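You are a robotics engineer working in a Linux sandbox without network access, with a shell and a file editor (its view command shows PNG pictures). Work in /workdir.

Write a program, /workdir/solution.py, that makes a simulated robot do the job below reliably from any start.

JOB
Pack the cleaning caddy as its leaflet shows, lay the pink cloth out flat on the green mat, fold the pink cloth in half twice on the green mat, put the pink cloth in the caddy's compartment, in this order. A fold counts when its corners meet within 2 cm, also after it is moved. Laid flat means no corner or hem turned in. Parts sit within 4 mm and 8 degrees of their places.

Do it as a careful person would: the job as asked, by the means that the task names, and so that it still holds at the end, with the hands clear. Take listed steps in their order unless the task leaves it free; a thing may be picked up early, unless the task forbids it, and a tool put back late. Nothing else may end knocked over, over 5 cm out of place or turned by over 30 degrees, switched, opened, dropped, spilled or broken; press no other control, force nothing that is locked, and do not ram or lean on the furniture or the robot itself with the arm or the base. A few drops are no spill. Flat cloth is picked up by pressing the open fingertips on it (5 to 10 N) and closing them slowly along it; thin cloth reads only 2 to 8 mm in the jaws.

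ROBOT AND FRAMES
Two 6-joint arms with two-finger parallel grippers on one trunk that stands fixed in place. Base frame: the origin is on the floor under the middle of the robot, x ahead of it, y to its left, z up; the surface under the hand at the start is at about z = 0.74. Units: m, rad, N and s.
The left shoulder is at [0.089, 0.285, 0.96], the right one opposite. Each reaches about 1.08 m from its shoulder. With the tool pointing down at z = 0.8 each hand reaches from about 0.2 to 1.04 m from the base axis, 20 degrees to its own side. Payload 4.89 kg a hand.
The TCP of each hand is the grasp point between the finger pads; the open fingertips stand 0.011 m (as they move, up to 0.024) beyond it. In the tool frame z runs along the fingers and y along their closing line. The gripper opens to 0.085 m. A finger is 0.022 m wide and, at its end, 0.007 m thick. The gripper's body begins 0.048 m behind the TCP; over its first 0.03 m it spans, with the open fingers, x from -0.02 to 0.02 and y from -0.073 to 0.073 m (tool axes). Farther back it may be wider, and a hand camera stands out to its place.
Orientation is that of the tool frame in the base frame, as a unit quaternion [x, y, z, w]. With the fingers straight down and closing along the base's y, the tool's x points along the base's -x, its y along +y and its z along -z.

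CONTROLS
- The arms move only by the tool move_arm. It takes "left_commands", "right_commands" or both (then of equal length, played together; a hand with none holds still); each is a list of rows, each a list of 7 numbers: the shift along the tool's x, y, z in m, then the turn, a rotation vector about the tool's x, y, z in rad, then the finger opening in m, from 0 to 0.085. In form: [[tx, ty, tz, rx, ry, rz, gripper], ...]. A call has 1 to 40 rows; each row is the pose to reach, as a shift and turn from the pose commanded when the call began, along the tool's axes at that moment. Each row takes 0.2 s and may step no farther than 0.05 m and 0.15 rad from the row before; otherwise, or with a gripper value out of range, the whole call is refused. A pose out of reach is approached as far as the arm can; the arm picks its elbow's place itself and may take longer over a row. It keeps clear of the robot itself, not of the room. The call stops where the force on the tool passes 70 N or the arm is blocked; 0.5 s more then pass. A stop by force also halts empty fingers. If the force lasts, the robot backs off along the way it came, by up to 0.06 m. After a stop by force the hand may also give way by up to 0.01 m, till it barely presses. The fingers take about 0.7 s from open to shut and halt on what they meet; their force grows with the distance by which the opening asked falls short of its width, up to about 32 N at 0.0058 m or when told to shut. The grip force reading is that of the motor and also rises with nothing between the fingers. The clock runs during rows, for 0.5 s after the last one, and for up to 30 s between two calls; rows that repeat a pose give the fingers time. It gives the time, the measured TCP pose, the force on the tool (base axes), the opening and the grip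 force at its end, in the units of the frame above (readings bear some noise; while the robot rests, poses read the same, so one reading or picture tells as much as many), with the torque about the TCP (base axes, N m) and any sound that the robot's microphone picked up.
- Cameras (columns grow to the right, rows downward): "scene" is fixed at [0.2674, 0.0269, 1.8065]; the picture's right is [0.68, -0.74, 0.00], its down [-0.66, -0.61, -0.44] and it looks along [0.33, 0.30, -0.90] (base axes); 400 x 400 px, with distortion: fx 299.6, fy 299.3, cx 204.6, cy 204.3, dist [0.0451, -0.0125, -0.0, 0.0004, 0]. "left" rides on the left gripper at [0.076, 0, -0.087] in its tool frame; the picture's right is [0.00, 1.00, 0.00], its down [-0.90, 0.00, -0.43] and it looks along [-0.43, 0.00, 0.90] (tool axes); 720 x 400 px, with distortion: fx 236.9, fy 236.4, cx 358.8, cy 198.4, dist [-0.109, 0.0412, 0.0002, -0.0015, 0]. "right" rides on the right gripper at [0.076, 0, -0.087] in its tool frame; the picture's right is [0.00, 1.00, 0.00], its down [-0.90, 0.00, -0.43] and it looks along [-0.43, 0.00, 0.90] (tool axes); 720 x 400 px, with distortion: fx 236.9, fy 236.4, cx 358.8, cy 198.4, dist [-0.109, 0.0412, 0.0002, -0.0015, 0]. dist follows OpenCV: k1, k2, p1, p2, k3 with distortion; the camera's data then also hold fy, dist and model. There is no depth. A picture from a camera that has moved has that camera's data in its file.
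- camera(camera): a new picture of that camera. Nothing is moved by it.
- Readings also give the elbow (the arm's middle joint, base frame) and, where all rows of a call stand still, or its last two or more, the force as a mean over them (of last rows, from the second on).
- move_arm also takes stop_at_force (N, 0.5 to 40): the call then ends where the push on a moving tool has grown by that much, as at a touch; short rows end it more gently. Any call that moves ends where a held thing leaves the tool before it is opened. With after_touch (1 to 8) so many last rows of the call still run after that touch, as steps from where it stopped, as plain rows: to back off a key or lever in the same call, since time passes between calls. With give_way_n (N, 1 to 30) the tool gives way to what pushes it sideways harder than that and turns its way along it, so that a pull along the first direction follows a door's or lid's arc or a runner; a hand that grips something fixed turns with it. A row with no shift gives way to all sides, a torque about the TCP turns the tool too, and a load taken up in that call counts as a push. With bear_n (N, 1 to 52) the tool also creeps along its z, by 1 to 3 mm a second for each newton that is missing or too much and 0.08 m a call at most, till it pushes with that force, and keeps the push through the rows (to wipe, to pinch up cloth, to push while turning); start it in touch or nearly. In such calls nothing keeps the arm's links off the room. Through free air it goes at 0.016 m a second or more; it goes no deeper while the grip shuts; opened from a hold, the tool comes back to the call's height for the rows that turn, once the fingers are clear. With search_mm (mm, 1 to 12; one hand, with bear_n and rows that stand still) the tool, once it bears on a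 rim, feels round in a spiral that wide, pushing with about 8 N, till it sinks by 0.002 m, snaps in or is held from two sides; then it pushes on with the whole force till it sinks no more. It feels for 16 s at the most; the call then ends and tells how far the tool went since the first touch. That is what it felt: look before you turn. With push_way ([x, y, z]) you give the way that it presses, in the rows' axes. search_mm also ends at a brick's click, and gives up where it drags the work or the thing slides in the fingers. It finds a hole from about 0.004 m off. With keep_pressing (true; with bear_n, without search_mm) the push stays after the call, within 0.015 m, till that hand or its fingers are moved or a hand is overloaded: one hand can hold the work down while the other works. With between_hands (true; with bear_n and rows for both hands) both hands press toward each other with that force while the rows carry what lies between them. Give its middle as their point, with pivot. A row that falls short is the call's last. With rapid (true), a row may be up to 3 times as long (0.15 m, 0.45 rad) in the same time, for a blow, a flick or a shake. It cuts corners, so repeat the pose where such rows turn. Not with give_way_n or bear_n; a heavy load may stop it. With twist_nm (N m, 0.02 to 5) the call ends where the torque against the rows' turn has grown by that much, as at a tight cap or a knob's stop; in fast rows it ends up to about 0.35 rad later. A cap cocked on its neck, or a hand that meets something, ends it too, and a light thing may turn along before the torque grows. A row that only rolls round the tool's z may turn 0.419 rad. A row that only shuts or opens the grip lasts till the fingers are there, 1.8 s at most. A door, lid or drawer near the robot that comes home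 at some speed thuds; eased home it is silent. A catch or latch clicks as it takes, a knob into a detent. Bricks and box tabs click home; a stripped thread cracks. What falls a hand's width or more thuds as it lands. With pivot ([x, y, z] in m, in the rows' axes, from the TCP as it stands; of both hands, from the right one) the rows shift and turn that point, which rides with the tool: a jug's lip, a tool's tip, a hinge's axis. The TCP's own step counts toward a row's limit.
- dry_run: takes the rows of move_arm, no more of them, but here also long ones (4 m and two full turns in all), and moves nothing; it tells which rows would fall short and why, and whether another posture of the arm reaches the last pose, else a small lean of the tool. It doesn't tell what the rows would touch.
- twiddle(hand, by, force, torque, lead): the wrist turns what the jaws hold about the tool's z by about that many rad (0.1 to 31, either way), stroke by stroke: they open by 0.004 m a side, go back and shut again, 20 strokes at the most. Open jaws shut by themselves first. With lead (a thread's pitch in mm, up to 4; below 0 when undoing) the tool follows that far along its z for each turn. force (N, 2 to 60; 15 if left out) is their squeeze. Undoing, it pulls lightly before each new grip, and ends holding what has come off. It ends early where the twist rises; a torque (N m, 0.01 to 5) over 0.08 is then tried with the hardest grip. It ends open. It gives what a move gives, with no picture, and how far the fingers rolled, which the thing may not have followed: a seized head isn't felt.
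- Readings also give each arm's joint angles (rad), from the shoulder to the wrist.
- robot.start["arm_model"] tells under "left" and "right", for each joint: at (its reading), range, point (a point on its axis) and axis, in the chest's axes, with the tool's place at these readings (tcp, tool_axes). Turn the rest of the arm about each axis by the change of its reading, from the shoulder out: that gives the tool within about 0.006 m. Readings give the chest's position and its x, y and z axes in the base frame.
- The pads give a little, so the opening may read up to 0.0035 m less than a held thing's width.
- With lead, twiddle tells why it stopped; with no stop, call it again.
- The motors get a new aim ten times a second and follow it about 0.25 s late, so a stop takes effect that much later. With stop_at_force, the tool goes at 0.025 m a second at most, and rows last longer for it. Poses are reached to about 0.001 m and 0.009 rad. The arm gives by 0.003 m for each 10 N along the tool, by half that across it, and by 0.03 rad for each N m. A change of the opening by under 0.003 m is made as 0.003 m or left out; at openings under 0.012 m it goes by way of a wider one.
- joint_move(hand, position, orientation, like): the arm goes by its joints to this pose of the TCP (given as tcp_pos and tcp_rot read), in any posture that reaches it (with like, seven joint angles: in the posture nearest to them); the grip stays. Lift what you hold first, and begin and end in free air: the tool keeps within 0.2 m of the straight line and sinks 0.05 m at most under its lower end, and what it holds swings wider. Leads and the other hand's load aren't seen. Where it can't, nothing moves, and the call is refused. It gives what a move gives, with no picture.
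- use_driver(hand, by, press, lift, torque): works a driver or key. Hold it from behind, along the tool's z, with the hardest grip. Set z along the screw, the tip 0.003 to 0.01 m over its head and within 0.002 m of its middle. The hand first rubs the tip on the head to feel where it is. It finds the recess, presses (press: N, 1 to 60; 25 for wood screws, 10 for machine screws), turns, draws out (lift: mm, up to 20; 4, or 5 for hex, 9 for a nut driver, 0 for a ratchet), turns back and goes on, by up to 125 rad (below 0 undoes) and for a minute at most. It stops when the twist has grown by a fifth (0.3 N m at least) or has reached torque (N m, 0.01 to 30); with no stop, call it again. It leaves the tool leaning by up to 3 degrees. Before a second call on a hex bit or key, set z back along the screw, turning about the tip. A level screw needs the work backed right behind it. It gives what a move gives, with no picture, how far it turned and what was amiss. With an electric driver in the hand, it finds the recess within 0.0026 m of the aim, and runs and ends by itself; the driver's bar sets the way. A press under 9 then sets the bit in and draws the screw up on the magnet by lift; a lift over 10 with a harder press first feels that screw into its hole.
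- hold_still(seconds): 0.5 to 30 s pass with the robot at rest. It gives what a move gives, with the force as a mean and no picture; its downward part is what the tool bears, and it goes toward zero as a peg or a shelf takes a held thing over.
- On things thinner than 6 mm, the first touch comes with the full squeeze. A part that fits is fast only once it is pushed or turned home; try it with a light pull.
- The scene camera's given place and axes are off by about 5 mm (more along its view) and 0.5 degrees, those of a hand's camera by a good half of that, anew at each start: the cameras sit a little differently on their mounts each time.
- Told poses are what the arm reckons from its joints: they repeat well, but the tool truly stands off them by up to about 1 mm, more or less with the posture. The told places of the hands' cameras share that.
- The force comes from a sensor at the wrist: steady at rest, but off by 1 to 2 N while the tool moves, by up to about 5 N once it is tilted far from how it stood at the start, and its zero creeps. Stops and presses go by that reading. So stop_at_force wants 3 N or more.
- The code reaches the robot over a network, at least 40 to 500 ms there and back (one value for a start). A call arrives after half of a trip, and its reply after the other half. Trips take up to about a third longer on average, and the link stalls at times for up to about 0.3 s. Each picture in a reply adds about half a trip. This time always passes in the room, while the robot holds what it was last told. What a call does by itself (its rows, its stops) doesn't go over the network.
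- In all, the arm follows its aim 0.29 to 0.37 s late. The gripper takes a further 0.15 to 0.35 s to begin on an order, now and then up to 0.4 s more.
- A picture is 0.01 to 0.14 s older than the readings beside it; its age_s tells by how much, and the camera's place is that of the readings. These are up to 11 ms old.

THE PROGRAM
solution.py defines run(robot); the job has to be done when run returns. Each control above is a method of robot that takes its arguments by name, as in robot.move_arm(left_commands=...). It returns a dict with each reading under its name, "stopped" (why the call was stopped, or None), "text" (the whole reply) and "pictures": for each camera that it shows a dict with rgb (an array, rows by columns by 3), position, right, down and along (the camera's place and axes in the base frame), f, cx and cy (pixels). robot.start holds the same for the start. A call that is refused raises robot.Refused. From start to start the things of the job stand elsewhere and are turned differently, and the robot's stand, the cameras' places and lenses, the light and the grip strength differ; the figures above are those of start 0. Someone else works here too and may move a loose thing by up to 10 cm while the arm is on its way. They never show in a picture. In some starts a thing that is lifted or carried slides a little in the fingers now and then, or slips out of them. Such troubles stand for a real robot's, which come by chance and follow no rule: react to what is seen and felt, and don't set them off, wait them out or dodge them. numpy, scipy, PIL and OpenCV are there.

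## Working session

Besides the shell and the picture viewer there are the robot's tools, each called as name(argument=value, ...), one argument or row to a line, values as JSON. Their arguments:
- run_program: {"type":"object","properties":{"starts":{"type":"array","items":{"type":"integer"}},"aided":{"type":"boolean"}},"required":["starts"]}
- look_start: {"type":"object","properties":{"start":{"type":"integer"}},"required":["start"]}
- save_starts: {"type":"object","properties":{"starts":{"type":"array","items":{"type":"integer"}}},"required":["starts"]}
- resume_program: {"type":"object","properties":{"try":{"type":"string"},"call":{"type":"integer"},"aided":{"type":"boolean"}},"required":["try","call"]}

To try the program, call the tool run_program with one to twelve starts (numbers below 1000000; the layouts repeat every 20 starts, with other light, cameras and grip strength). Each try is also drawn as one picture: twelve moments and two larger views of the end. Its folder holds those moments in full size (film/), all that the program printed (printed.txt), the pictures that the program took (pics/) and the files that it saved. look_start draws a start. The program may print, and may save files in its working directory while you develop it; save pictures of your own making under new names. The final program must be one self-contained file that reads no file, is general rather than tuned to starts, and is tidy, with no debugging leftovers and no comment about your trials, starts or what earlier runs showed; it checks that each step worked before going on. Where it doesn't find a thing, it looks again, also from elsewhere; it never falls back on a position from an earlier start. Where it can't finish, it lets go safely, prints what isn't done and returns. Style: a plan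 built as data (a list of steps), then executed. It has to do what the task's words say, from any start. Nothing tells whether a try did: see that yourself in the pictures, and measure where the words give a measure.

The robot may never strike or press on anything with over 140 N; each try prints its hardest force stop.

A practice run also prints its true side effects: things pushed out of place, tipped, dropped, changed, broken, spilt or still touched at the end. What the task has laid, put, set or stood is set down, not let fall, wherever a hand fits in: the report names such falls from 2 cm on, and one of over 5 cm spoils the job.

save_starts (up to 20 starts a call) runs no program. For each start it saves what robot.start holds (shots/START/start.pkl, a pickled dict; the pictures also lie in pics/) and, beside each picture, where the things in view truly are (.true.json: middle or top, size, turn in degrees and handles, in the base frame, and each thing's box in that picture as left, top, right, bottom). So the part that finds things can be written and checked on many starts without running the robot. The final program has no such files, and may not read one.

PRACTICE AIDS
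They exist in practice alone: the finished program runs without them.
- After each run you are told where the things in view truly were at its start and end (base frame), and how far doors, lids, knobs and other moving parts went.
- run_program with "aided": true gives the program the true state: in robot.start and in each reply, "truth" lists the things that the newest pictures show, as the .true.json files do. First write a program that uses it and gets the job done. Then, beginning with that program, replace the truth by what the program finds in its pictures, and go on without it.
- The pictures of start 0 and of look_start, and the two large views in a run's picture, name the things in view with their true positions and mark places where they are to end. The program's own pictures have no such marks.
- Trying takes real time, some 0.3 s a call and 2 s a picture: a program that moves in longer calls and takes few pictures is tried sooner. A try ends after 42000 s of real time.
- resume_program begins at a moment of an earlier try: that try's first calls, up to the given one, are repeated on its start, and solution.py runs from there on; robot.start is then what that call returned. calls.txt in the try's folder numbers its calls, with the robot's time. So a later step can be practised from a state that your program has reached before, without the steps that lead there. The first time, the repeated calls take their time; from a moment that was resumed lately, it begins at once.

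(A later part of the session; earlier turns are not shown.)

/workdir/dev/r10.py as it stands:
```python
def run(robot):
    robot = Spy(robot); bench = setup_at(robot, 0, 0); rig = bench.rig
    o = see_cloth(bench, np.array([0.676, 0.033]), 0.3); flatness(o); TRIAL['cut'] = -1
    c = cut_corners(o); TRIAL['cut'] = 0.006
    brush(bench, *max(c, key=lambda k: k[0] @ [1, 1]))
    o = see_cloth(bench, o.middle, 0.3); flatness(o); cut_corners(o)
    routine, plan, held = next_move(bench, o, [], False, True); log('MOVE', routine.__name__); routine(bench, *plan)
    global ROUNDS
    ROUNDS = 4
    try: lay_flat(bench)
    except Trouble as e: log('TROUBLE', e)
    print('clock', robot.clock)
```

```bash
cd /workdir; cat dev/a_core.py dev/b_room.py
```

```text
import itertools
from collections import namedtuple

import cv2
import numpy as np
from scipy import ndimage
from scipy.optimize import least_squares
from scipy.spatial.transform import Rotation as Rot

MAT_Z = 0.74
OPEN = 0.085
HANDS = ('left', 'right')
SIDE = {'left': 1.0, 'right': -1.0}
OTHER = {'left': 'right', 'right': 'left'}
UP = np.array([0.0, 0.0, 1.0])
CAMERA = np.array([0.076, 0.0, -0.087])


class Trouble(Exception):
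    """A step did not work out."""


class NoWay(Trouble):
    """A hand cannot get to where it should."""


class Rumpled(Trouble):
    """The cloth is not in the shape that the steps so far should have given it."""


# ---------------------------------------------------------------- geometry

def unit(v):
    v = np.asarray(v, float)
    return v / max(np.linalg.norm(v), 1e-9)


def heading(angle):
    return np.array([np.cos(angle), np.sin(angle)])


def angle_of(v):
    return float(np.arctan2(v[1], v[0]))


def wrap(angle):
    return (angle + np.pi) % (2 * np.pi) - np.pi


def cross2(a, b):
    return a[..., 0] * b[..., 1] - a[..., 1] * b[..., 0]


def at(xy, z):
    return np.array([xy[0], xy[1], z])


def down(yaw=0.0, pitch=0.0):
    """Fingers down, the camera on the side opposite to `yaw`; `pitch` swings the fingers toward `yaw`."""
    return Rot.from_euler('z', yaw) * Rot.from_euler('y', -pitch) * Rot.from_quat([0, 1, 0, 0])


def yaw_of(turn):
    across = turn.apply([0, 1, 0])
    return float(np.arctan2(-across[0], across[1]))


def split_turn(start, end):
    """A turn as a swing about the vertical, which never passes the wrist's end stop, and a tipping of the tool."""
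    yaws = yaw_of(start), yaw_of(end)
    tilts = [Rot.from_euler('z', -yaw) * turn for yaw, turn in zip(yaws, (start, end))]
    return yaws[0], tilts[0], yaws[1] - yaws[0], (tilts[0].inv() * tilts[1]).as_rotvec()


def tip_reach(opening):
    """How far the fingertips stand beyond the TCP."""
    return float(np.interp(opening, [0.0, 0.02, 0.04, 0.06, OPEN], [0.0243, 0.024, 0.0225, 0.019, 0.011]))


# ---------------------------------------------------------------- pictures

class Picture:
    """A camera picture with its projection."""

    def __init__(self, data):
        self.rgb = np.asarray(data['rgb'])
        self.position = np.array(data['position'], float)
        self.axes = Rot.from_matrix(np.array([data['right'], data['down'], data['along']], float).T).as_matrix()
        self.focal = np.array([data['f'], data.get('fy', data['f'])], float)
        self.centre = np.array([data['cx'], data['cy']], float)
        self.dist = np.array(data.get('dist', np.zeros(5)), float)

    def project(self, points):
        """Pixels of base-frame points; points outside the lens's field land far off the picture."""
        q = (np.asarray(points, float) - self.position) @ self.axes
        depth = np.maximum(q[..., 2], 1e-6)
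        x, y = np.clip(q[..., 0] / depth, -4, 4), np.clip(q[..., 1] / depth, -4, 4)
        k1, k2, p1, p2, k3 = self.dist
        r2 = x * x + y * y
        gain = np.maximum(1 + r2 * (k1 + r2 * (k2 + r2 * k3)), 0.5)
        return np.stack([x * gain + 2 * p1 * x * y + p2 * (r2 + 2 * x * x),
                         y * gain + p1 * (r2 + 2 * y * y) + 2 * p2 * x * y], -1) * self.focal + self.centre

    def rays(self, pixels):
        lens = np.array([[self.focal[0], 0, self.centre[0]], [0, self.focal[1], self.centre[1]], [0, 0, 1]])
        flat = cv2.undistortPointsIter(np.asarray(pixels, float).reshape(-1, 1, 2), lens, self.dist, None, None,
                                       (cv2.TERM_CRITERIA_COUNT, 30, 0)).reshape(-1, 2)
        return np.c_[flat, np.ones(len(flat))] @ self.axes.T

    def on_level(self, pixels, z):
        """Where the pixels' rays meet the level plane at height z."""
        rays = self.rays(pixels)
        return (self.position + rays * (z - self.position[2]) / np.minimum(rays[:, 2:], -1e-3))[:, :2]

    def sample(self, layer, points, outside=0.0):
        """Values of a picture layer at base-frame points."""
        pixels = self.project(points).astype(np.float32)
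        shape = pixels.shape[:-1]
        pixels = pixels.reshape(shape[0], -1, 2)
        values = cv2.remap(layer, pixels[..., 0], pixels[..., 1], cv2.INTER_LINEAR, borderValue=(outside,) * 3)
        return values.reshape(shape + layer.shape[2:])


class Grid:
    """A level raster of the bench: rows run along x, columns along y."""

    def __init__(self, middle, half, cell):
        self.cell = cell
        self.low = np.asarray(middle, float)[:2] - half
        counts = np.ceil(2 * np.broadcast_to(half, 2) / cell).astype(int) + 1
        self.xy = self.low + cell * np.stack(np.meshgrid(*map(np.arange, counts), indexing='ij'), -1)

    def points(self, z):
        return np.dstack([self.xy, np.full(self.xy.shape[:2], z)])

    def outline(self, mask):
        """The outline of the mask's largest patch, counter-clockwise, in metres."""
        contours, _ = cv2.findContours(mask.astype(np.uint8), cv2.RETR_EXTERNAL, cv2.CHAIN_APPROX_NONE)
        line = self.low + self.cell * max(contours, key=cv2.contourArea)[:, 0, ::-1]
        return line if cross2(line, np.roll(line, -1, 0)).sum() > 0 else line[::-1]

    def value(self, layer, xy):
        index = np.moveaxis((np.asarray(xy) - self.low) / self.cell, -1, 0)
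        return ndimage.map_coordinates(np.asarray(layer, np.float32), index.reshape(2, -1), order=1).reshape(index.shape[1:])


# ---------------------------------------------------------------- arms

class Arm:
    """Kinematics of one arm, for many poses at once."""

    def __init__(self, model, chest, chest_axes):
        to_base = np.array(chest_axes, float).T
        self.moving = [i for i, axis in enumerate(model['axis']) if np.any(axis)]
        self.zero = np.array(model['at'])[self.moving]
        self.limits = np.array(model['range'])[self.moving]
        self.points = np.array(model['point'])[self.moving] @ to_base.T + chest
        self.axes = np.array([unit(model['axis'][i]) for i in self.moving]) @ to_base.T
        self.tcp = to_base @ model['tcp'] + chest
        self.tool = Rot.from_matrix(to_base @ np.array(model['tool_axes']).T).as_matrix()

    def forward(self, angles):
        """Joint points, joint axes, TCP and tool axes for each row of joint angles."""
        turn, shift = np.tile(np.eye(3), (len(angles), 1, 1)), np.zeros((len(angles), 3))
        points, axes = [], []
        for point, axis, change in zip(self.points, self.axes, (angles - self.zero).T):
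            points.append(turn @ point + shift)
            axes.append(turn @ axis)
            turn = turn @ Rot.from_rotvec(change[:, None] * axis).as_matrix()
            shift = points[-1] - turn @ point
        return np.stack(points, 1), np.stack(axes, 1), turn @ self.tcp + shift, turn @ self.tool

    def solve(self, positions, turns):
        """Joint angles for TCP poses in the working posture, and whether each is reached with room to spare."""
        positions = np.atleast_2d(positions)
        turns = np.broadcast_to(turns.as_matrix(), (len(positions), 3, 3))
        angles = np.tile(self.zero, (len(positions), 1))
        for _ in range(30):
            points, axes, tcp, tool = self.forward(angles)
            miss = np.c_[positions - tcp, 0.3 * Rot.from_matrix(turns @ tool.transpose(0, 2, 1)).as_rotvec()]
            lever = np.dstack([np.cross(axes, tcp[:, None] - points), 0.3 * axes])
            step = np.linalg.solve(lever @ lever.transpose(0, 2, 1) + 1e-4 * np.eye(6), lever @ miss[..., None])[..., 0]
            angles = angles + step / np.maximum(1, np.abs(step).max(1, keepdims=True) / 0.35)
        angles[:, 5] = wrap(angles[:, 5])
        spare = np.array([0.1, 0.1, 0.25, 0.1, 0.1, 0.12])
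        inside = ((angles > self.limits[:, 0] + spare) & (angles < self.limits[:, 1] - spare)).all(1)
        return angles, inside & (np.linalg.norm(miss, axis=1) < 5e-4) & (np.sin(angles[:, 4]) > 0.3)

    def reaches(self, position, turn):
        return bool(self.solve(position, turn)[1].all())

    def link_balls(self, angles):
        """Balls (centres, radii) that cover the elbow, the forearm and the wrist."""
        points = self.forward(angles)[0]
        spans = [(2, 3, (0, 0.25, 0.5, 0.75), 0.055), (3, 4, (-0.16, 0.2, 0.6, 1.0), 0.046), (4, 5, (0.5, 1.0), 0.046)]
        centres = [points[:, a] + t * (points[:, b] - points[:, a]) for a, b, shares, _ in spans for t in shares]
        return np.stack(centres, 1), np.array([radius for _, _, shares, radius in spans for _ in shares])


def hand_balls(opening):
    """Balls (tool-frame centres, radii) that cover the gripper and its camera."""
    half, tip = opening / 2, tip_reach(opening)
    balls = [(0, 0, z, 0.04) for z in (-0.11, -0.14, -0.17, -0.2, -0.24)]
    balls += [(0, 0, -0.07, 0.026), (0.081, 0, -0.097, 0.019), (0.055, 0, -0.11, 0.01)]
    balls += [(-0.043, 0, z, 0.019) for z in (-0.092, -0.112)]
    for s in (-1, 1):
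        elbow = np.array([half + 0.019, tip - 0.051])
        shoulder = np.array([np.interp(opening, [0, 0.04, OPEN], [0.055, 0.063, 0.061]), tip - 0.097])
        balls += [(x, s * (half + 0.0055), tip - z, 0.007) for x in (-0.006, 0.006) for z in (0.007, 0.018, 0.03)]
        balls += [(x, s * y, z, 0.011) for x in (-0.006, 0.006) for y, z in np.linspace(elbow, shoulder, 4)]
        balls += [(0, s * 0.022, -0.075, 0.023), (0, s * (half / 2 + 0.012), tip - 0.06, 0.018)]
    balls = np.array(balls)
    return balls[:, :3], balls[:, 3]


class Rig:
    """The robot, moved by base-frame poses."""

    def __init__(self, robot):
        self.robot = robot
        self.reading = robot.start
        self.grip = {hand: OPEN for hand in HANDS}
        chest = np.array(self.reading['chest position'], float)
        self.arms = {hand: Arm(self.reading['arm_model'][hand], chest, self.reading['chest axes']) for hand in HANDS}

    def position(self, hand):
        return np.array(self.reading[hand + '_tcp_pos'], float)

    def turn(self, hand):
        return Rot.from_quat(self.reading[hand + '_tcp_rot'])

    def width(self, hand):
        return self.reading[hand + '_grip_width']

    def force(self, hand):
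        return np.array(self.reading[hand + '_contact_force'], float)

    def send(self, rows, **options):
        """Plays tool-frame rows ({hand: rows}) and tells why they stopped, if they did."""
        commands = {hand + '_commands': np.asarray(rows[hand], float).tolist() for hand in rows}
        self.reading = self.robot.move_arm(**commands, **options)
        for hand in rows:
            self.grip[hand] = float(rows[hand][-1][6])
        return self.reading['stopped']

    def trace(self, ways, step=0.045, spin=0.14):
        """Cuts way points ({hand: [(position, turn, opening), ...]}) into short steps, in time with each other.

        A turn or opening of None stays as it is. Each list begins with the hand's present pose.
        """
        poses = {hand: [(self.position(hand), self.turn(hand), self.grip[hand])] for hand in ways}
        for stage in zip(*ways.values()):
            legs, count = {}, 1
            for hand, (position, turn, opening) in zip(ways, stage):
                p, r, g = poses[hand][-1]
                yaw, tilt, swing, tip = split_turn(r, r if turn is None else turn)
                legs[hand] = (p, np.asarray(position, float) - p, yaw, tilt, swing, tip, g if opening is None else opening)
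                count = max(count, np.linalg.norm(legs[hand][1]) / step, (abs(swing) + np.linalg.norm(tip)) / spin)
            for hand, (p, shift, yaw, tilt, swing, tip, opening) in legs.items():
                poses[hand] += [(p + t * shift, Rot.from_euler('z', yaw + t * swing) * tilt * Rot.from_rotvec(t * tip), opening)
                                for t in np.linspace(0, 1, int(np.ceil(count)) + 1)[1:]]
        return poses

    def follow(self, ways, step=0.045, spin=0.14, rest=0, **options):
        """Leads the hands together through their way points. Returns the reason of a stop, or None."""
        poses = {hand: way + way[-1:] * rest for hand, way in self.trace(ways, step, spin).items()}
        first, total = 1, len(next(iter(poses.values())))
        while first < total:
            rows = {}
            for hand, way in poses.items():
                origin, back = way[first - 1][0], way[first - 1][1].inv()
                rows[hand] = np.array([[*back.apply(p - origin), *(back * r).as_rotvec(), g] for p, r, g in way[first:first + 40]])
            turned = np.max([np.linalg.norm(block[:, 3:6], axis=1) for block in rows.values()], axis=0)
            count = int(np.argmax(turned > 2.6)) or len(turned)
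            stopped = self.send({hand: block[:count] for hand, block in rows.items()}, **options)
            first += count
            if not stopped and max(np.linalg.norm(way[first - 1][0] - self.position(hand)) for hand, way in poses.items()) > 0.025:
                stopped = 'a hand has fallen short of its place'
            if stopped:
                return stopped
        return None

    def go(self, hand, position, turn=None, opening=None, **options):
        return self.follow({hand: [(position, turn, opening)]}, **options)

    def fingers(self, hands, openings, **options):
        """Works the fingers through these openings, one a row, while the tools stand."""
        return self.send({hand: [[0, 0, 0, 0, 0, 0, opening] for opening in openings] for hand in hands}, **options)


def remount(picture, turn, shift):
    """Corrects a picture's pose by a small turn and shift in the camera's own axes."""
    picture.position = picture.position + picture.axes @ shift
    picture.axes = picture.axes @ turn.as_matrix()



# ---------------------------------------------------------------- the room

class Cylinder:
    """A round thing: the middle of its foot, its axis, radius and length."""

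    def __init__(self, foot, axis, radius, length):
        self.foot, self.axis, self.radius, self.length = np.asarray(foot, float), unit(axis), radius, length
        self.middle = self.foot + self.axis * length / 2

    def distance(self, points):
        along = (points - self.foot) @ self.axis
        radial = np.linalg.norm(points - self.foot - along[..., None] * self.axis, axis=-1) - self.radius
        axial = np.abs(along - self.length / 2) - self.length / 2
        return np.hypot(np.maximum(radial, 0), np.maximum(axial, 0)) + np.minimum(np.maximum(radial, axial), 0)


class Caddy:
    """The caddy's place: its own x runs from the front to the back, its y toward the wells."""

    HALF = np.array([0.103, 0.165])
    RIM_Z, FOAM_Z, FLOOR_Z = MAT_Z + 0.03, MAT_Z + 0.03, MAT_Z + 0.005
    COMPARTMENT, COMPARTMENT_HALF = np.array([0.0, -0.062]), 0.099

    def __init__(self, middle, yaw):
        self.middle, self.yaw = np.asarray(middle, float), yaw

    def place(self, own):
        own = np.asarray(own, float)
        return self.middle + own[..., :1] * heading(self.yaw) + own[..., 1:2] * heading(self.yaw + np.pi / 2)

    def own(self, xy):
        return (xy[..., :2] - self.middle) @ np.array([heading(self.yaw), heading(self.yaw + np.pi / 2)]).T

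    def distance(self, points):
        outside = np.concatenate([np.abs(self.own(points)) - self.HALF, points[..., 2:] - self.RIM_Z], -1)
        hollow = np.minimum(self.COMPARTMENT_HALF - np.abs(self.own(points) - self.COMPARTMENT).max(-1), points[..., 2] - self.FLOOR_Z + 0.004)
        return np.maximum(np.linalg.norm(np.maximum(outside, 0), axis=-1) + np.minimum(outside.max(-1), 0), hollow)


class Room:
    """What the arms have to keep clear of."""

    def __init__(self, wall_y, boards_x):
        self.wall_y, self.boards_x = wall_y, boards_x
        self.things = {}

    def clearance(self, centres, radii, skip=()):
        """The least gap between the balls of each pose and the room."""
        x, y, z = np.moveaxis(centres, -1, 0)
        gaps = [self.wall_y - 0.012 - y, z - MAT_Z + 0.004,
                np.maximum(0.95 * (self.boards_x - x) + 0.3 * (z - MAT_Z), z - MAT_Z - 0.28)]
        gaps += [thing.distance(centres) for name, thing in self.things.items() if name not in skip]
        return (np.min(gaps, axis=0) - radii).min(-1)


def body_balls(rig, hand, positions, turns, opening, load=None):
    """The balls of the hand, its load and its arm at these poses, and whether each pose is reached."""
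    angles, reached = rig.arms[hand].solve(positions, turns)
    own, radii = hand_balls(opening)
    if load is not None:
        own, radii = np.r_[own, load[0]], np.r_[radii, load[1]]
    centres = np.atleast_2d(positions)[:, None] + own @ np.swapaxes(turns.as_matrix(), -1, -2)
    links, link_radii = rig.arms[hand].link_balls(angles)
    return np.concatenate([centres, links], 1), np.r_[radii, link_radii + 0.015], reached


def room_for(rig, room, hand, positions, turns, opening, load=None, skip=()):
    """The clearance at each of these poses; a pose out of reach has none."""
    centres, radii, reached = body_balls(rig, hand, positions, turns, opening, load)
    return np.where(reached, room.clearance(centres, radii, skip), -1.0)


def travel(rig, room, hand, position, turn, opening=None, load=None, skip=()):
    """Takes the hand to a pose by the simplest clear way: straight, higher up, or farther from the wall."""
    here, position = rig.position(hand), np.asarray(position, float)
    width = rig.grip[hand] if opening is None else max(opening, rig.grip[hand])
    options = []
    for rise, aside in [(r, a) for a in (0, 0.08, 0.16, 0.25) for r in (0, 0.04, 0.09, 0.15)]:
        level, limit = max(here[2], position[2]) + rise, max(here[1], position[1]) - aside
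        way = [(at(here, level), None), ((here[0], min(here[1], limit), level), None),
               ((position[0], min(position[1], limit), level), turn), (at(position, level), turn), (position, turn)]
        way = [(p, r, opening) for i, (p, r) in enumerate(way)
               if i == 2 or np.linalg.norm(np.subtract(p, way[i - 1][0] if i else here)) > 1e-3]
        poses = rig.trace({hand: way}, step=0.02)[hand]
        gaps = room_for(rig, room, hand, np.array([p for p, _, _ in poses]), Rot.concatenate([r for _, r, _ in poses]),
                        width, load, skip)
        options.append((gaps[1:].min() - min(0.012, gaps[0] - 0.002, gaps[-1] - 0.002), way))
        if options[-1][0] >= 0:
            break
    margin, way = max(options, key=lambda option: option[0])
    if margin < -0.008:
        raise NoWay('no clear way for the %s hand' % hand)
    stopped = rig.follow({hand: way})
    if stopped:
        raise Trouble(stopped)
```

```bash
cd /workdir; cat dev/c_sight.py dev/d_items.py
```

```text
# ---------------------------------------------------------------- seeing the bench

MAT_RGB = np.array([0.375, 0.5, 0.43], np.float32)


class View(Picture):
    """A picture of the left hand's camera, with its colours set right by the mat and the gripper masked out."""

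    def __init__(self, data, tcp, turn, opening, mat_rgb=None):
        super().__init__(data)
        raw = cv2.GaussianBlur(self.rgb.astype(np.float32), (0, 0), 0.6) + 1
        red, blue = raw[..., 0] / raw[..., 1], raw[..., 2] / raw[..., 1]
        mat = (red > 0.55) & (red < 0.85) & (blue > red) & (blue < 1.0) & (raw[..., 1] > 45)
        self.mat_rgb = np.median(raw[mat], axis=0) if mat.mean() > 0.06 or mat_rgb is None else mat_rgb
        self.colour = (raw * MAT_RGB / self.mat_rgb).astype(np.float32)
        self.hue, self.saturation, self.light = np.moveaxis(cv2.cvtColor(self.colour, cv2.COLOR_RGB2HSV), -1, 0)
        self.clear = self.past_gripper(tcp, turn, opening)

    def past_gripper(self, tcp, turn, opening):
        """1 where the view is not blocked by the gripper."""
        rows, columns = self.rgb.shape[:2]
        pixels = np.stack(np.meshgrid(np.arange(1.5, columns, 4), np.arange(1.5, rows, 4)), -1)
        rays = self.rays(pixels)
        rays /= np.linalg.norm(rays, axis=1, keepdims=True)
        own, radii = hand_balls(opening)
        centres = tcp + turn.apply(own) - self.position
        ahead = (own[:, 2] > -0.08)
        along = rays @ centres[ahead].T
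        blocked = ((centres[ahead] ** 2).sum(1) - along ** 2 < (radii[ahead] + 0.003) ** 2).any(1)
        return cv2.resize(1 - blocked.reshape(pixels.shape[:2]).astype(np.float32), (columns, rows))

    def paint(self, hue, spread, least):
        """How much each pixel shows a colour of this hue and at least this saturation, from 0 to 1."""
        off = np.abs((self.hue - hue + 180) % 360 - 180)
        return (np.clip(0.5 + (spread - off) / (0.6 * spread), 0, 1) * np.clip(0.5 + (self.saturation - least) / (0.5 * least), 0, 1)
                * np.clip(self.light / 0.03 - 1.5, 0, 1)).astype(np.float32)

    def mat(self):
        return self.paint(146, 28, 0.13) * (self.saturation < 0.42) * (self.light > 0.24)


def mat_bounds(view):
    """The mat's front and left edge and the foot of the leaflet behind the caddy, or None."""
    grid = Grid((0.7, 0.15), np.array([0.5, 0.75]), 0.002)
    mat = view.sample(view.mat() * view.clear, grid.points(MAT_Z)) > 0.5
    x, y = grid.xy[:, 0, 0], grid.xy[0, :, 1]
    along, across = x[mat.sum(1) * grid.cell > 0.25], y[mat.sum(0) * grid.cell > 0.1]
    if not len(along) or not len(across):
        return None
    behind = x[mat[:, np.abs(y - across.max() + 0.27) < 0.17].sum(1) * grid.cell > 0.12]
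    return (along.min(), across.max(), behind.max()) if len(behind) else None


def spot_caddy(view):
    """The caddy's rough place: where a grey slab of its size has mat all around it."""
    grid = Grid((0.7, 0.4), 0.48, 0.004)
    points = grid.points(MAT_Z + 0.02)
    seen = view.sample(view.clear, points)
    mat = view.sample(view.mat(), points) * seen
    grey = view.sample(((view.light < 0.62) & (view.saturation < 0.3)).astype(np.float32), points) * seen * (1 - mat)
    stamp = Grid((0, 0), 0.24, grid.cell)
    best = (0.0, None)
    for yaw in np.radians(np.arange(-40, 41, 2.5)):
        outside = (np.abs(Caddy((0, 0), yaw).own(stamp.xy)) - Caddy.HALF).max(-1)
        inner, outer = [(band / band.sum()).astype(np.float32) for band in (outside < -0.002, (outside > 0.004) & (outside < 0.022))]
        score = (cv2.filter2D(grey - mat, -1, inner, borderType=cv2.BORDER_CONSTANT)
                 + cv2.filter2D(mat - 0.5 * grey, -1, outer, borderType=cv2.BORDER_CONSTANT))
        if score.max() > best[0]:
            best = (score.max(), Caddy(grid.xy[np.unravel_index(np.argmax(score), score.shape)], yaw))
    return best[1] if best[0] > 1.0 else None


def caddy_edges(view, caddy, reach):
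    """Where the caddy's sides border on the mat: rows of pixel column and row, height, axis and side."""
    green = np.ascontiguousarray(view.colour[..., 1] - view.colour[..., 0])
    mat, offsets, found = view.mat() * view.clear, np.arange(-reach - 0.004, reach + 0.004, 0.00025), []
    for axis, side in [(a, s) for a in (0, 1) for s in (-1, 1)]:
        z = MAT_Z if side * caddy.own(view.position)[axis] > Caddy.HALF[axis] else Caddy.RIM_Z
        along = np.arange(0.012 - Caddy.HALF[1 - axis], Caddy.HALF[1 - axis] - 0.011, 0.006)
        own = np.zeros((len(along), len(offsets), 2))
        own[..., axis], own[..., 1 - axis] = side * (Caddy.HALF[axis] + offsets), along[:, None]
        points = np.dstack([caddy.place(own), np.full(own.shape[:2], z)])
        profile = ndimage.gaussian_filter1d(view.sample(green, points), 1, axis=0)
        rise = ndimage.gaussian_filter1d(profile, 3, axis=1, order=1)
        rows, peak = np.arange(len(along)), 16 + np.argmax(rise[:, 16:-16], axis=1)
        on_mat, grey = view.sample(mat, points), view.sample(view.clear * (view.light < 0.62), points)
        good = ((on_mat[rows, peak + 10] > 0.6) & (on_mat[rows, peak - 12] < 0.4) & (grey[rows, peak - 12] > 0.9)
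                & (np.abs(profile[rows, peak - 12]) < 0.05) & (peak > 16) & (peak < len(offsets) - 17))
        found += [(*pixel, z, axis, side) for pixel in view.project(points[rows, peak])[good]]
    return np.array(found).reshape(-1, 5)


def edge_misses(view, caddy, edges, mount=np.zeros(6)):
    """By how many pixels, roughly, the edges lie off the caddy's sides, if the camera sits off by `mount`."""
    turn = view.axes @ Rot.from_rotvec(mount[:3]).as_matrix() @ view.axes.T
    origin, rays = view.position + view.axes @ mount[3:], view.rays(edges[:, :2]) @ turn.T
    depth = (edges[:, 2] - origin[2]) / rays[:, 2]
    own = caddy.own(origin + rays * depth[:, None])
    axis = edges[:, 3].astype(int)
    return (edges[:, 4] * own[np.arange(len(own)), axis] - Caddy.HALF[axis]) * view.focal[0] / depth


def fit_caddy(views, caddy, calibrate=False):
    """The caddy's exact place from these views, or None if they do not show it near its assumed place.

    With `calibrate` the camera's seat on the gripper is fitted too; it is returned, and the views are corrected by it.
    """
    mount = Rot.identity(), np.zeros(3)
    for reach in (0.016, 0.005, 0.003):
        edges = [(view, caddy_edges(view, caddy, reach)) for view in views]
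        edges = [(view, rows) for view, rows in edges if len(rows)]
        if not edges:
            return None

        def misses(p):
            seat = p[3:] if calibrate else np.zeros(6)
            moved = Caddy(caddy.middle + p[:2], caddy.yaw + p[2])
            return np.concatenate([edge_misses(view, moved, rows, seat) for view, rows in edges]
                                  + [p[:3] * [30, 30, 5], seat * np.repeat([100, 200], 3)])

        fit = least_squares(misses, np.zeros(9 if calibrate else 3), loss='cauchy', f_scale=150 * reach, x_scale=1e-3)
        caddy = Caddy(caddy.middle + fit.x[:2], caddy.yaw + fit.x[2])
        if calibrate:
            step = Rot.from_rotvec(fit.x[3:6]), fit.x[6:]
            mount = mount[0] * step[0], mount[1] + mount[0].apply(step[1])
            for view in views:
                remount(view, *step)
    axes = np.concatenate([rows[:, 3] for _, rows in edges])
    agreeing = np.abs(fit.fun[:len(axes)]) < 1.0
    if min((agreeing & (axes == 0)).sum(), (agreeing & (axes == 1)).sum()) < 10:
        return None
    return (caddy, mount) if calibrate else caddy


# ---------------------------------------------------------------- seeing the things to pack

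Item = namedtuple('Item', 'name well paint grips bands')
Item.radius = property(lambda item: max(radius for _, radius, _ in item.bands))
Item.height = property(lambda item: item.bands[-1][0])
COLOURED, PLAIN = 1, 2

# As the leaflet shows them: the well's place in the caddy, the colour (hue, spread, least saturation),
# the heights to grip at and the shape (top, radius and look of each band, from the foot up).
ITEMS = (
    Item('alcohol bottle', (0.066, 0.130), (215, 20, 0.36), (0.058,),
         ((0.008, 0.0165, PLAIN), (0.063, 0.017, COLOURED), (0.07, 0.0165, PLAIN), (0.083, 0.009, COLOURED),
          (0.098, 0.003, COLOURED))),
    Item('contact cleaner can', (0.066, 0.072), (2, 13, 0.36), (0.07, 0.085),
         ((0.079, 0.0185, COLOURED), (0.081, 0.019, PLAIN), (0.103, 0.0163, COLOURED))),
    Item('swab tube', (0.0, 0.130), (126, 12, 0.26), (0.065, 0.08),
         ((0.005, 0.014, PLAIN), (0.073, 0.0147, COLOURED), (0.079, 0.015, PLAIN), (0.089, 0.016, COLOURED))),
    Item('flux pen', (0.0, 0.072), (50, 13, 0.36), (0.075, 0.1),
         ((0.011, 0.0085, PLAIN), (0.091, 0.0085, COLOURED), (0.118, 0.006, PLAIN))),
    Item('grease pot', (-0.066, 0.130), (268, 22, 0.2), (0.055,),
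         ((0.004, 0.0205, PLAIN), (0.033, 0.0205, COLOURED), (0.039, 0.0205, PLAIN), (0.049, 0.022, COLOURED))),
    Item('solder tube', (-0.066, 0.072), (26, 11, 0.36), (0.065, 0.08),
         ((0.005, 0.0105, PLAIN), (0.071, 0.011, COLOURED), (0.077, 0.011, PLAIN), (0.086, 0.0115, COLOURED))),
)


def shape_of(item, foot, axis=UP):
    return Cylinder(foot, axis, item.radius, item.height)


class Matcher:
    """Compares the outline that an item would have in some pose with a view."""

    def __init__(self, view, item, around):
        self.view, self.item = view, item
        paint = view.paint(*item.paint)
        rims = np.concatenate(self.rims(around))
        size = np.array(paint.shape[::-1])
        margin = 0.35 * np.ptp(np.clip(rims, 0, size), axis=0).max() + 8
        self.low = np.clip(rims.min(0) - margin, 0, size - 2).astype(int)
        high = np.clip(rims.max(0) + margin, self.low + 2, size).astype(int)
        self.zoom = int(np.clip(360 / (high - self.low).max(), 1, 6))

        def crop(layer):
            return cv2.resize(layer[self.low[1]:high[1], self.low[0]:high[0]].astype(np.float32), None, fx=self.zoom, fy=self.zoom)

        mat = (1 - paint) * view.mat()
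        other = 1 - paint - mat
        self.clear, self.paint = crop(view.clear), crop(paint * view.clear)
        self.worth = {COLOURED: crop((paint - mat - 0.25 * other) * view.clear),
                      PLAIN: crop((0.4 * other - mat - 0.4 * paint) * view.clear)}

    def rims(self, shape):
        """The pixels of the lower and upper rim of each band."""
        first = unit(np.cross(shape.axis, [0.6, 0.7, 0.3]))
        angles = np.linspace(0, 2 * np.pi, 24, endpoint=False)[:, None]
        ring = np.cos(angles) * first + np.sin(angles) * np.cross(shape.axis, first)
        bottoms = (0,) + tuple(band[0] for band in self.item.bands)
        return self.view.project([np.concatenate([shape.foot + z * shape.axis + radius * ring for z in (bottom, top)])
                                  for bottom, (top, radius, _) in zip(bottoms, self.item.bands)])

    def looks(self, shape):
        """Which band's look each pixel would show, the nearer bands drawn over the farther."""
        drawn = np.zeros(self.clear.shape, np.uint8)
        eye = (self.view.position - shape.foot) @ shape.axis
        for (top, _, look), rim in sorted(zip(self.item.bands, self.rims(shape)), key=lambda pair: -abs(eye - pair[0][0])):
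            corners = np.clip(((rim - self.low + 0.5) * self.zoom - 0.5) * 16, -1e6, 1e6).astype(np.int32)
            cv2.fillConvexPoly(drawn, cv2.convexHull(corners), look, cv2.LINE_8, 4)
        return drawn

    def score(self, shape):
        drawn = self.looks(shape)
        return float(sum(worth[drawn == look].sum() for look, worth in self.worth.items())) / self.zoom ** 2

    def agreement(self, shape):
        """How well the item's colour in the view and in the drawing overlap, from 0 to 1."""
        drawn = self.looks(shape) == COLOURED
        return float(self.paint[drawn].sum() / (self.clear[drawn].sum() + self.paint[~drawn].sum() + 20 * self.zoom ** 2))


def best_pose(views, item, posed, count, step=0.008, finest=0.0003):
    """The shape posed(p) that fits the views best, after its score; p holds `count` lengths that begin at zero."""
    matchers = [Matcher(view, item, posed(np.zeros(count))) for view in views]

    def score(p):
        return sum(matcher.score(posed(p)) for matcher in matchers)

    moves = np.array([move for move in itertools.product((-1, 0, 1), repeat=count) if 0 < np.count_nonzero(move) < 3])
    best, top = np.zeros(count), score(np.zeros(count))
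    for _ in range(40):
        scores = [score(best + step * move) for move in moves]
        if max(scores) > top:
            best, top = best + step * moves[np.argmax(scores)], max(scores)
        elif step > finest:
            step /= 2
        else:
            break
    return top, posed(best)


def agreement(view, item, shape):
    return Matcher(view, item, shape).agreement(shape)


def refit(view, item, shape, step=0.008):
    """How well the item fits the view when standing near this place, and where it stands then."""
    _, fitted = best_pose([view], item, lambda p: shape_of(item, shape.foot + at(p, 0)), 2, step)
    return agreement(view, item, fitted), fitted


def patches_of(view, item):
    """The largest patches of the item's colour: each one's middle pixel, and where on the bench that is, roughly."""
    patches = cv2.morphologyEx((view.paint(*item.paint) * view.clear > 0.6).astype(np.uint8), cv2.MORPH_CLOSE, np.ones((5, 5)))
    _, _, stats, middles = cv2.connectedComponentsWithStats(cv2.morphologyEx(patches, cv2.MORPH_OPEN, np.ones((3, 3))))
    for index in 1 + np.argsort(-stats[1:, cv2.CC_STAT_AREA])[:4]:
        xy = view.on_level(middles[index], MAT_Z + item.height / 2)[0]
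        scale = view.focal[0] / np.linalg.norm(at(xy, MAT_Z + item.height / 2) - view.position)
        if stats[index, cv2.CC_STAT_AREA] > (0.009 * scale) ** 2:
            yield middles[index], xy


def spot_item(view, item, on_bench):
    """The item's shape if this view shows it standing on the mat, else None."""
    best = (0.5, None)
    for _, xy in patches_of(view, item):
        if on_bench(xy) and best[0] <= 0.75:
            best = max(best, refit(view, item, shape_of(item, at(xy, MAT_Z))), key=lambda pair: pair[0])
    return best[1]


def tumbled(item, middle, axis):
    """Shapes near this one, shifted by three lengths and tipped by two more if they are given."""
    first = unit(np.cross(axis, [0.6, 0.7, 0.3]))
    tips = np.array([first, np.cross(axis, first)]) * 2 / item.height

    def posed(p):
        tipped = unit(axis + p[3:] @ tips[:len(p) - 3])
        return shape_of(item, middle + p[:3] - tipped * item.height / 2, tipped)
    return posed


def spot_fallen(views, item, near):
    """The item's shape, however it rests, from close views of the place `near`; None if they do not show it."""
    sights = [(view, next((pixel for pixel, xy in patches_of(view, item) if np.linalg.norm(xy - near) < 0.09), None)) for view in views]
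    views, rays = [view for view, pixel in sights if pixel is not None], [view.rays(pixel)[0] for view, pixel in sights if pixel is not None]
    if len(views) < 2:
        return None
    across = [np.eye(3) - np.outer(unit(ray), unit(ray)) for ray in rays]
    middle = np.linalg.solve(sum(across), sum(matrix @ view.position for matrix, view in zip(across, views)))
    axes = [UP] + [at(heading(angle), 0) for angle in np.arange(8) * np.pi / 8]
    _, shape = max((best_pose(views, item, tumbled(item, middle, axis), 3, finest=0.004) for axis in axes), key=lambda fit: fit[0])
    _, shape = best_pose(views, item, tumbled(item, shape.middle, shape.axis), 5, finest=0.002)
    fits = [best_pose(views, item, tumbled(item, shape.middle + slide * shape.axis, end * shape.axis), 5, 0.002)
            for end in (1, -1) for slide in (-0.012, 0, 0.012)]
    log('   fits', [round(fit[0]) for fit in fits])
    _, shape = max(fits, key=lambda fit: fit[0])
    if shape.axis[2] > 0.97 or abs(shape.axis[2]) * item.height < 0.008:
        _, shape = best_pose(views, item, tumbled(item, shape.middle, UP if shape.axis[2] > 0.5 else unit(at(shape.axis, 0))), 3, 0.001)
    log('   agreements', [round(agreement(view, item, shape), 2) for view in views])
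    return shape if max(agreement(view, item, shape) for view in views) > 0.55 else None
```

```bash
cd /workdir; cat dev/f_bench.py dev/g_pack.py; cat dev/snaps.py dev/films.py dev/brief.sh; dev/mk.sh h_outline.py i_cloth.py j_fold.py k_plan.py z_debug.py r10.py
```

```text
# ---------------------------------------------------------------- knowing the bench

PARKED = {'left': (0.42, 0.32, 1.1), 'right': (0.45, -0.3, 1.05)}

# Lookouts: the TCP's shift from the mat's front left corner, its height, yaw and pitch.
LOOKOUTS = (((0.1, -0.28), 1.1, 0.0, 0.1), ((0.12, -0.48), 1.08, 0.0, 0.0), ((0.2, -0.3), 1.06, -1.3, -0.4),
            ((0.15, -0.45), 1.06, 1.2, 0.0), ((0.05, -0.18), 1.04, -0.4, -0.1))

# Close views of the caddy from all sides, by which the camera is calibrated: the same, from the caddy's middle.
CLOSE_VIEWS = (((0.0, 0.0), 0.9, 0.0, 0.0), ((-0.02, 0.02), 0.9, -1.57, -0.6), ((-0.08, 0.0), 0.92, -2.5, -0.2),
               ((-0.04, -0.02), 0.92, 1.2, 0.1))

# Close views of an item that may have fallen: the same, from its place.
PEEKS = (((0.02, 0.0), 0.9, 0.0, 0.0), ((0.0, -0.11), 0.9, 0.0, 0.0), ((-0.08, 0.0), 0.9, 0.0, 0.25), ((0.0, 0.11), 0.9, 0.0, 0.0),
         ((-0.03, -0.08), 0.92, 1.2, 0.1), ((-0.12, -0.1), 0.94, 0.5, 0.3))


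class Bench:
    """What the robot has seen of the bench."""

    def __init__(self, rig):
        self.rig = rig
        self.mount = Rot.identity(), np.zeros(3)
        self.mat_rgb = self.corner = self.room = self.zone = self.view = self.cloth = self.spots = None
        self.packed, self.tried, self.let_go_at, self.folds = set(), set(), {}, 0

    @property
    def caddy(self):
        return self.room.things['caddy']

    def look(self):
        rig = self.rig
        data = rig.robot.camera(camera='left')['pictures']['left']
        view = View(data, rig.position('left'), rig.turn('left'), rig.width('left'), self.mat_rgb)
        remount(view, *self.mount)
        self.mat_rgb = view.mat_rgb
        return view

    def views(self, origin, lookouts, load=None):
        """Yields a view from each of the lookouts that the left hand can get to."""
        for shift, z, yaw, pitch in lookouts:
            try:
                travel(self.rig, self.room, 'left', at(origin + shift, z), down(yaw, pitch), OPEN if load is None else None, load)
            except NoWay:
                continue
            yield self.look()

    def within_reach(self, xy):
        return self.corner[0] - 0.05 < xy[0] < self.room.boards_x + 0.04 and self.corner[1] - 0.82 < xy[1] < self.corner[1] + 0.04

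    def note_items(self, view, but=None):
        """Notes the loose items that this view shows and returns their names."""
        seen = {item.name: spot_item(view, item, self.within_reach) for item in ITEMS if item.name not in self.packed | {but}}
        seen = {name: shape for name, shape in seen.items() if shape is not None}
        self.room.things.update(seen)
        return set(seen)

    def hidden(self, view, name):
        """Whether another item stands between the camera and this one."""
        shape = self.room.things[name]
        sight = np.linspace(view.position, shape.middle, 40)
        return any(self.room.things[item.name].distance(sight).min() < 0.006
                   for item in ITEMS if item.name != name and item.name in self.room.things)

    def note_caddy(self, view, anywhere=False):
        """Notes the caddy's place if this view shows it: near where it was or, in a wide view, anywhere."""
        rough = spot_caddy(view) if anywhere else self.caddy
        caddy = rough and fit_caddy([view], rough)
        if caddy:
            self.room.things['caddy'] = caddy
            self.room.things.update({item.name: self.seat_of(item) for item in ITEMS if item.name in self.packed})
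        return bool(caddy)

    def seat_of(self, item):
        return shape_of(item, at(self.caddy.place(item.well), Caddy.FLOOR_Z))

    def find_caddy(self, load=None):
        if not any(self.note_caddy(view, anywhere=True) for view in self.views(self.corner, LOOKOUTS, load)):
            raise Trouble('the caddy is not to be seen')

    def find_items(self, names):
        missing = set(names)
        for view in self.views(self.corner, LOOKOUTS if missing else ()):
            missing -= self.note_items(view)
            if not missing:
                break
        return missing

    def find_fallen(self, item):
        """Notes the pose of an item that may have fallen over, or into the caddy."""
        self.room.things.pop(item.name, None)
        for view in itertools.chain(self.views(self.corner, LOOKOUTS), self.views(self.caddy.middle, CLOSE_VIEWS)):
            self.note_items(view, but=item.name)
            for near in [xy for _, xy in patches_of(view, item) if self.within_reach(xy)][:2]:
                shape = spot_fallen(list(itertools.islice(self.views(near, PEEKS), 3)), item, near)
                note_fallen(self, item, shape)
                if shape:
                    self.room.things[item.name] = shape
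                    return
        raise Trouble('the %s is not to be seen' % item.name)


def survey(bench):
    """Finds the mat, the caddy and the items, and calibrates the camera on the caddy."""
    rig = bench.rig
    for shift, pitch in (((0, 0, 0), 0.25), ((-0.04, -0.1, 0.06), 0.15), ((0.06, 0.0, 0.08), 0.05)):
        rig.follow({'left': [(np.add(PARKED['left'], shift), down(0, pitch), OPEN)], 'right': [(PARKED['right'], down(), OPEN)]})
        view = bench.look()
        bounds = mat_bounds(view)
        if bounds:
            break
    else:
        raise Trouble('the mat is not to be seen')
    bench.corner = np.array(bounds[:2])
    bench.room = Room(bounds[1] + 0.021, bounds[2] - 0.03)
    bench.note_items(view)
    bench.find_caddy()
    bench.room.boards_x = max(bench.room.boards_x, bench.caddy.middle[0] + Caddy.HALF[0] + 0.01)
    bench.find_items(item.name for item in ITEMS if item.name not in bench.room.things)
    fitted = fit_caddy(list(bench.views(bench.caddy.middle, CLOSE_VIEWS)), bench.caddy, calibrate=True)
    if not fitted:
        raise Trouble('the caddy is not where it was seen')
    bench.room.things['caddy'], bench.mount = fitted


# ---------------------------------------------------------------- packing

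Grasp = namedtuple('Grasp', 'position turn well_turn opening rise')
YAWS = np.radians(np.arange(-150, 151, 10))


def choose_grasp(bench, item):
    """The grip on the item, and the hand's turn that has it upright at its well, that leave the most room at both places."""
    shape, opening = bench.room.things[item.name], 2 * item.radius + 0.014
    slant = np.arccos(shape.axis[2])
    tipped = Rot.from_rotvec(slant * unit(np.cross(UP, shape.axis)))
    yaws = YAWS if slant < 0.2 else wrap(angle_of(shape.axis) + np.array([0, np.pi]))
    pitches = (0, -0.2, -0.35, -0.5, -0.65, -0.8, 0.2, 0.35, 0.5) if slant < 0.9 else (0.7, 0.8, 0.95, 0.55, -0.8, -0.95, -1.1)
    best = (-np.inf, None)
    for grip, pitch in itertools.product(item.grips, pitches):
        lean = slant - abs(pitch)
        depth = 0.02 if slant < 0.9 else min((item.radius - 0.002 - 0.011 * np.sin(lean)) / np.cos(lean), 0.02)
        poses, gaps = [], []
        for foot, tip, angles, width in ((shape.foot, tipped, yaws, opening), (bench.seat_of(item).foot, Rot.identity(), YAWS, opening - 0.006)):
            turns = tip * Rot.concatenate([down(yaw, pitch) for yaw in angles])
            positions = foot + tip.apply(UP) * (grip - 0.02 + depth) - turns.apply(UP) * (tip_reach(2 * item.radius) - depth)
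            low, high = [room_for(bench.rig, bench.room, 'left', positions + rise * UP, turns, width, skip=[item.name]) for rise in (0, 0.14)]
            poses.append((positions, turns))
            gaps.append(np.minimum(np.minimum(low, high), 0.012))
        least = np.minimum(gaps[0][:, None], gaps[1])
        score = (least + 0.3 * (gaps[0][:, None] + gaps[1]) - 0.0006 * np.abs(yaws[:, None] - YAWS)
                 - 0.0001 * np.abs(YAWS) - 0.003 * abs(pitch))
        i, j = np.unravel_index(np.argmax(score), score.shape)
        if score[i, j] > best[0] and least[i, j] > -0.01:
            (positions, turns), (_, well_turns) = poses
            best = score[i, j], Grasp(positions[i], turns[int(i)], well_turns[int(j)], opening, (item.height - grip + 0.07 - depth) * UP)
        if best[0] > 0.0185:
            break
    if best[1] is None:
        raise Trouble('no room to grip the %s' % item.name)
    return best[1]


def reach_round(bench, item, grasp):
    """Lowers the open fingers round the item. Tells whether they got there and it is seen between them."""
    rig = bench.rig
    rig.go('left', grasp.position + grasp.rise - 0.015 * UP, grasp.turn)
    if not rig.go('left', grasp.position, grasp.turn, step=0.005, stop_at_force=8):
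        view = bench.look()
        log('   between', round(agreement(view, item, bench.room.things[item.name]), 2))
        if bench.hidden(view, item.name) or agreement(view, item, bench.room.things[item.name]) > 0.5:
            return True
    rig.go('left', grasp.position + grasp.rise, grasp.turn, step=0.025)
    return False


def approach(bench, item):
    """Brings the open fingers round the standing item, following it if it has been moved, and returns the grasp."""
    things = bench.room.things
    for _ in range(3):
        if item.name not in things and bench.find_items([item.name]):
            break
        grasp, planned = choose_grasp(bench, item), things[item.name].foot
        travel(bench.rig, bench.room, 'left', grasp.position + grasp.rise, grasp.turn, grasp.opening)
        if item.name not in bench.note_items(bench.look()):
            del things[item.name]
            continue
        shift = things[item.name].foot - planned
        grasp = grasp._replace(position=grasp.position + shift)
        if np.linalg.norm(shift) < 0.007 and reach_round(bench, item, grasp):
            return grasp
    raise Trouble('could not get the fingers round the %s' % item.name)


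def approach_fallen(bench, item):
    """Brings the open fingers round the item, however it rests, and returns the grasp."""
    grasp = choose_grasp(bench, item)
    travel(bench.rig, bench.room, 'left', grasp.position + grasp.rise, grasp.turn, grasp.opening)
    if not reach_round(bench, item, grasp):
        raise Trouble('could not get the fingers round the %s' % item.name)
    return grasp


class Held:
    """An item in the left hand."""

    def __init__(self, rig, item, shape):
        self.rig, self.item, self.width = rig, item, rig.width('left')
        to_tool = rig.turn('left').inv()
        self.foot = to_tool.apply(shape.foot - rig.position('left')) * [1, 0, 1]
        heights = np.linspace(0.6 * item.radius, item.height - item.radius, 4)
        self.balls = self.foot + heights[:, None] * to_tool.apply(shape.axis), np.full(4, item.radius)

    def foot_z(self):
        return (self.rig.position('left') + self.rig.turn('left').apply(self.foot))[2]

    def tcp_for(self, xy, z, turn):
        return at(xy, z) - turn.apply(self.foot)

    def check(self):
        if abs(self.rig.width('left') - self.width) > 0.0035:
            raise Trouble('the %s has slipped from the fingers' % self.item.name)


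def push_into_well(bench, held, turn):
    """Lowers the item into its well, feeling for it where it meets the rim. Tells whether it went home."""
    rig, aim = bench.rig, bench.caddy.place(held.item.well)
    for attempt in range(4):
        rig.go('left', held.tcp_for(aim, Caddy.RIM_Z + 0.008, turn), turn, step=0.02)
        free = rig.force('left')
        if attempt == 3:
            rig.fingers(['left'], [rig.grip['left']] * 3, bear_n=12, search_mm=9, push_way=turn.inv().apply(-UP).tolist())
        else:
            rig.go('left', held.tcp_for(aim, Caddy.FLOOR_Z - 0.003, turn), turn, step=0.004, stop_at_force=8)
        if held.foot_z() > Caddy.FLOOR_Z + 0.003:
            rig.go('left', rig.position('left') - 0.003 * UP, rest=2)
            if (rig.force('left') - free)[2] < 3:
                rig.go('left', rig.position('left') - (held.foot_z() - Caddy.FLOOR_Z + 0.003) * UP, step=0.004, stop_at_force=10)
        held.check()
        if held.foot_z() < Caddy.FLOOR_Z + 0.01:
            return True
        aim = aim + 0.0015 * unit((rig.force('left') - free)[:2])
    return False


def put_in_well(bench, item, grasp):
    """Grips the item that is between the fingers, carries it to its well and pushes it home."""
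    rig, room = bench.rig, bench.room
    stood = room.things.pop(item.name)
    rig.fingers(['left'], [2 * item.radius - 0.007])
    if abs(rig.width('left') - 2 * item.radius + 0.002) > (0.005 if stood.axis[2] > 0.9 else 0.0065):
        rig.fingers(['left'], [grasp.opening])
        rig.go('left', grasp.position + grasp.rise, step=0.025)
        raise Trouble('the fingers have missed the %s' % item.name)
    held = Held(rig, item, stood)
    rig.go('left', grasp.position + 0.05 * UP, step=0.025)
    note_lifted(bench, item, held, grasp)
    held.check()

    def hover(z):
        position = held.tcp_for(bench.caddy.place(item.well), z, grasp.well_turn)
        travel(rig, room, 'left', position, grasp.well_turn, load=held.balls)
        held.check()

    hover(MAT_Z + 0.14)
    if not bench.note_caddy(bench.look()):
        if not any(bench.note_caddy(view) for view in bench.views(bench.caddy.middle, [((-0.03, 0.0), 1.0, 0.0, 0.0)], held.balls)):
            bench.find_caddy(held.balls)
        hover(MAT_Z + 0.14)
    seated = push_into_well(bench, held, grasp.well_turn)
    if not seated:
        rig.go('left', rig.position('left') + 0.05 * UP, step=0.025)
        travel(rig, room, 'left', grasp.position + 0.03 * UP, grasp.turn, load=held.balls)
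        rig.go('left', grasp.position - 0.004 * UP, step=0.004, stop_at_force=4)
    rig.fingers(['left'], [grasp.opening - 0.006])
    rig.go('left', rig.position('left') + grasp.rise, step=0.025)
    if not seated:
        raise Trouble('the %s does not go into its well' % item.name)
    seat = bench.seat_of(item)
    fit, shape = refit(bench.look(), item, seat, 0.002)
    log('   seated check', item.name, round(fit, 2), ((shape.foot - seat.foot) * 1000).round(1))
    if fit < 0.4 or np.linalg.norm(shape.foot - seat.foot) > 0.012:
        raise Trouble('the %s is not seen in its well' % item.name)


def pack(bench, item):
    """Packs one item. After a failed try it is sought anew, as it may have fallen anywhere, even into its well."""
    if item.name not in bench.tried:
        bench.tried.add(item.name)
        put_in_well(bench, item, approach(bench, item))
    else:
        bench.find_caddy()
        bench.find_fallen(item)
        shape = bench.room.things[item.name]
        if shape.axis[2] < 0.97 or np.linalg.norm(shape.foot - bench.seat_of(item).foot) > 0.006:
            put_in_well(bench, item, approach_fallen(bench, item))
    bench.packed.add(item.name)
    bench.room.things[item.name] = bench.seat_of(item)
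import sys,glob,cv2,numpy as np
# usage: snaps.py size maxcols dir...
size=int(sys.argv[1]); mc=int(sys.argv[2]); rows=[]
for d in sys.argv[3:]:
    ims=[cv2.resize(cv2.imread(f),(size,size),interpolation=cv2.INTER_AREA) for f in sorted(glob.glob(d+'/**/snap_*.jpg',recursive=True))[1:]]
    for im in ims: cv2.putText(im,d.split('/')[-1][-8:],(4,size-6),0,0.45,(255,255,255),1)
    rows+=[ims[i:i+mc] for i in range(0,len(ims),mc)]
n=max(map(len,rows))
cv2.imwrite('/workdir/my/a.png',np.vstack([np.hstack(r+[np.zeros((size,size,3),np.uint8)]*(n-len(r))) for r in rows]))
import sys,pickle,cv2,numpy as np
F=pickle.load(open(sys.argv[1]+'/film.pkl','rb')); cols=int(sys.argv[2]); z=float(sys.argv[3]) if len(sys.argv)>3 else 1
if len(sys.argv)>4: F=[F[int(i)] for i in sys.argv[4].split(',')]
elif cols%2==0 and len(F)%(2*cols)==0: F=[f for i in range(0,len(F),2*cols) for f in F[i:i+2*cols:2]+F[i+1:i+2*cols:2]]
F=[cv2.resize(f,None,fx=z,fy=z,interpolation=cv2.INTER_CUBIC) for f in F]
while len(F)%cols: F.append(F[0]*0)
cv2.imwrite('/workdir/my/a.png',np.vstack([np.hstack(F[i:i+cols]) for i in range(0,len(F),cols)]))
#!/bin/bash
for d in "$@"; do echo "=== $d"; sed -n '/== lay the cloth/,$p' $d/log.txt | grep -E 'MOVE|PINCH|span|TROUBLE|flat\?|^== ' | sed -E 's/ +flat\? sides.*stray 0.(...) area (....).*/\n s\1 a\2/; s/ +MOVE (.{4}).*/ \1/; s/ +PINCH (.)[a-z]* try (.) open 0.0(..) w 0.0(...) corner (.) ([0-9]+)mm/ \1:w\4c\5@\6/; s/TROUBLE the cloth has slipped from the fingers/SLIP/; s/ +span 0.(...) way / sp\1 /' | tr '\n' '~' | sed 's/~~/ |/g; s/~/ /g; s/w0/w/g' | tr -s ' '; echo; done
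```

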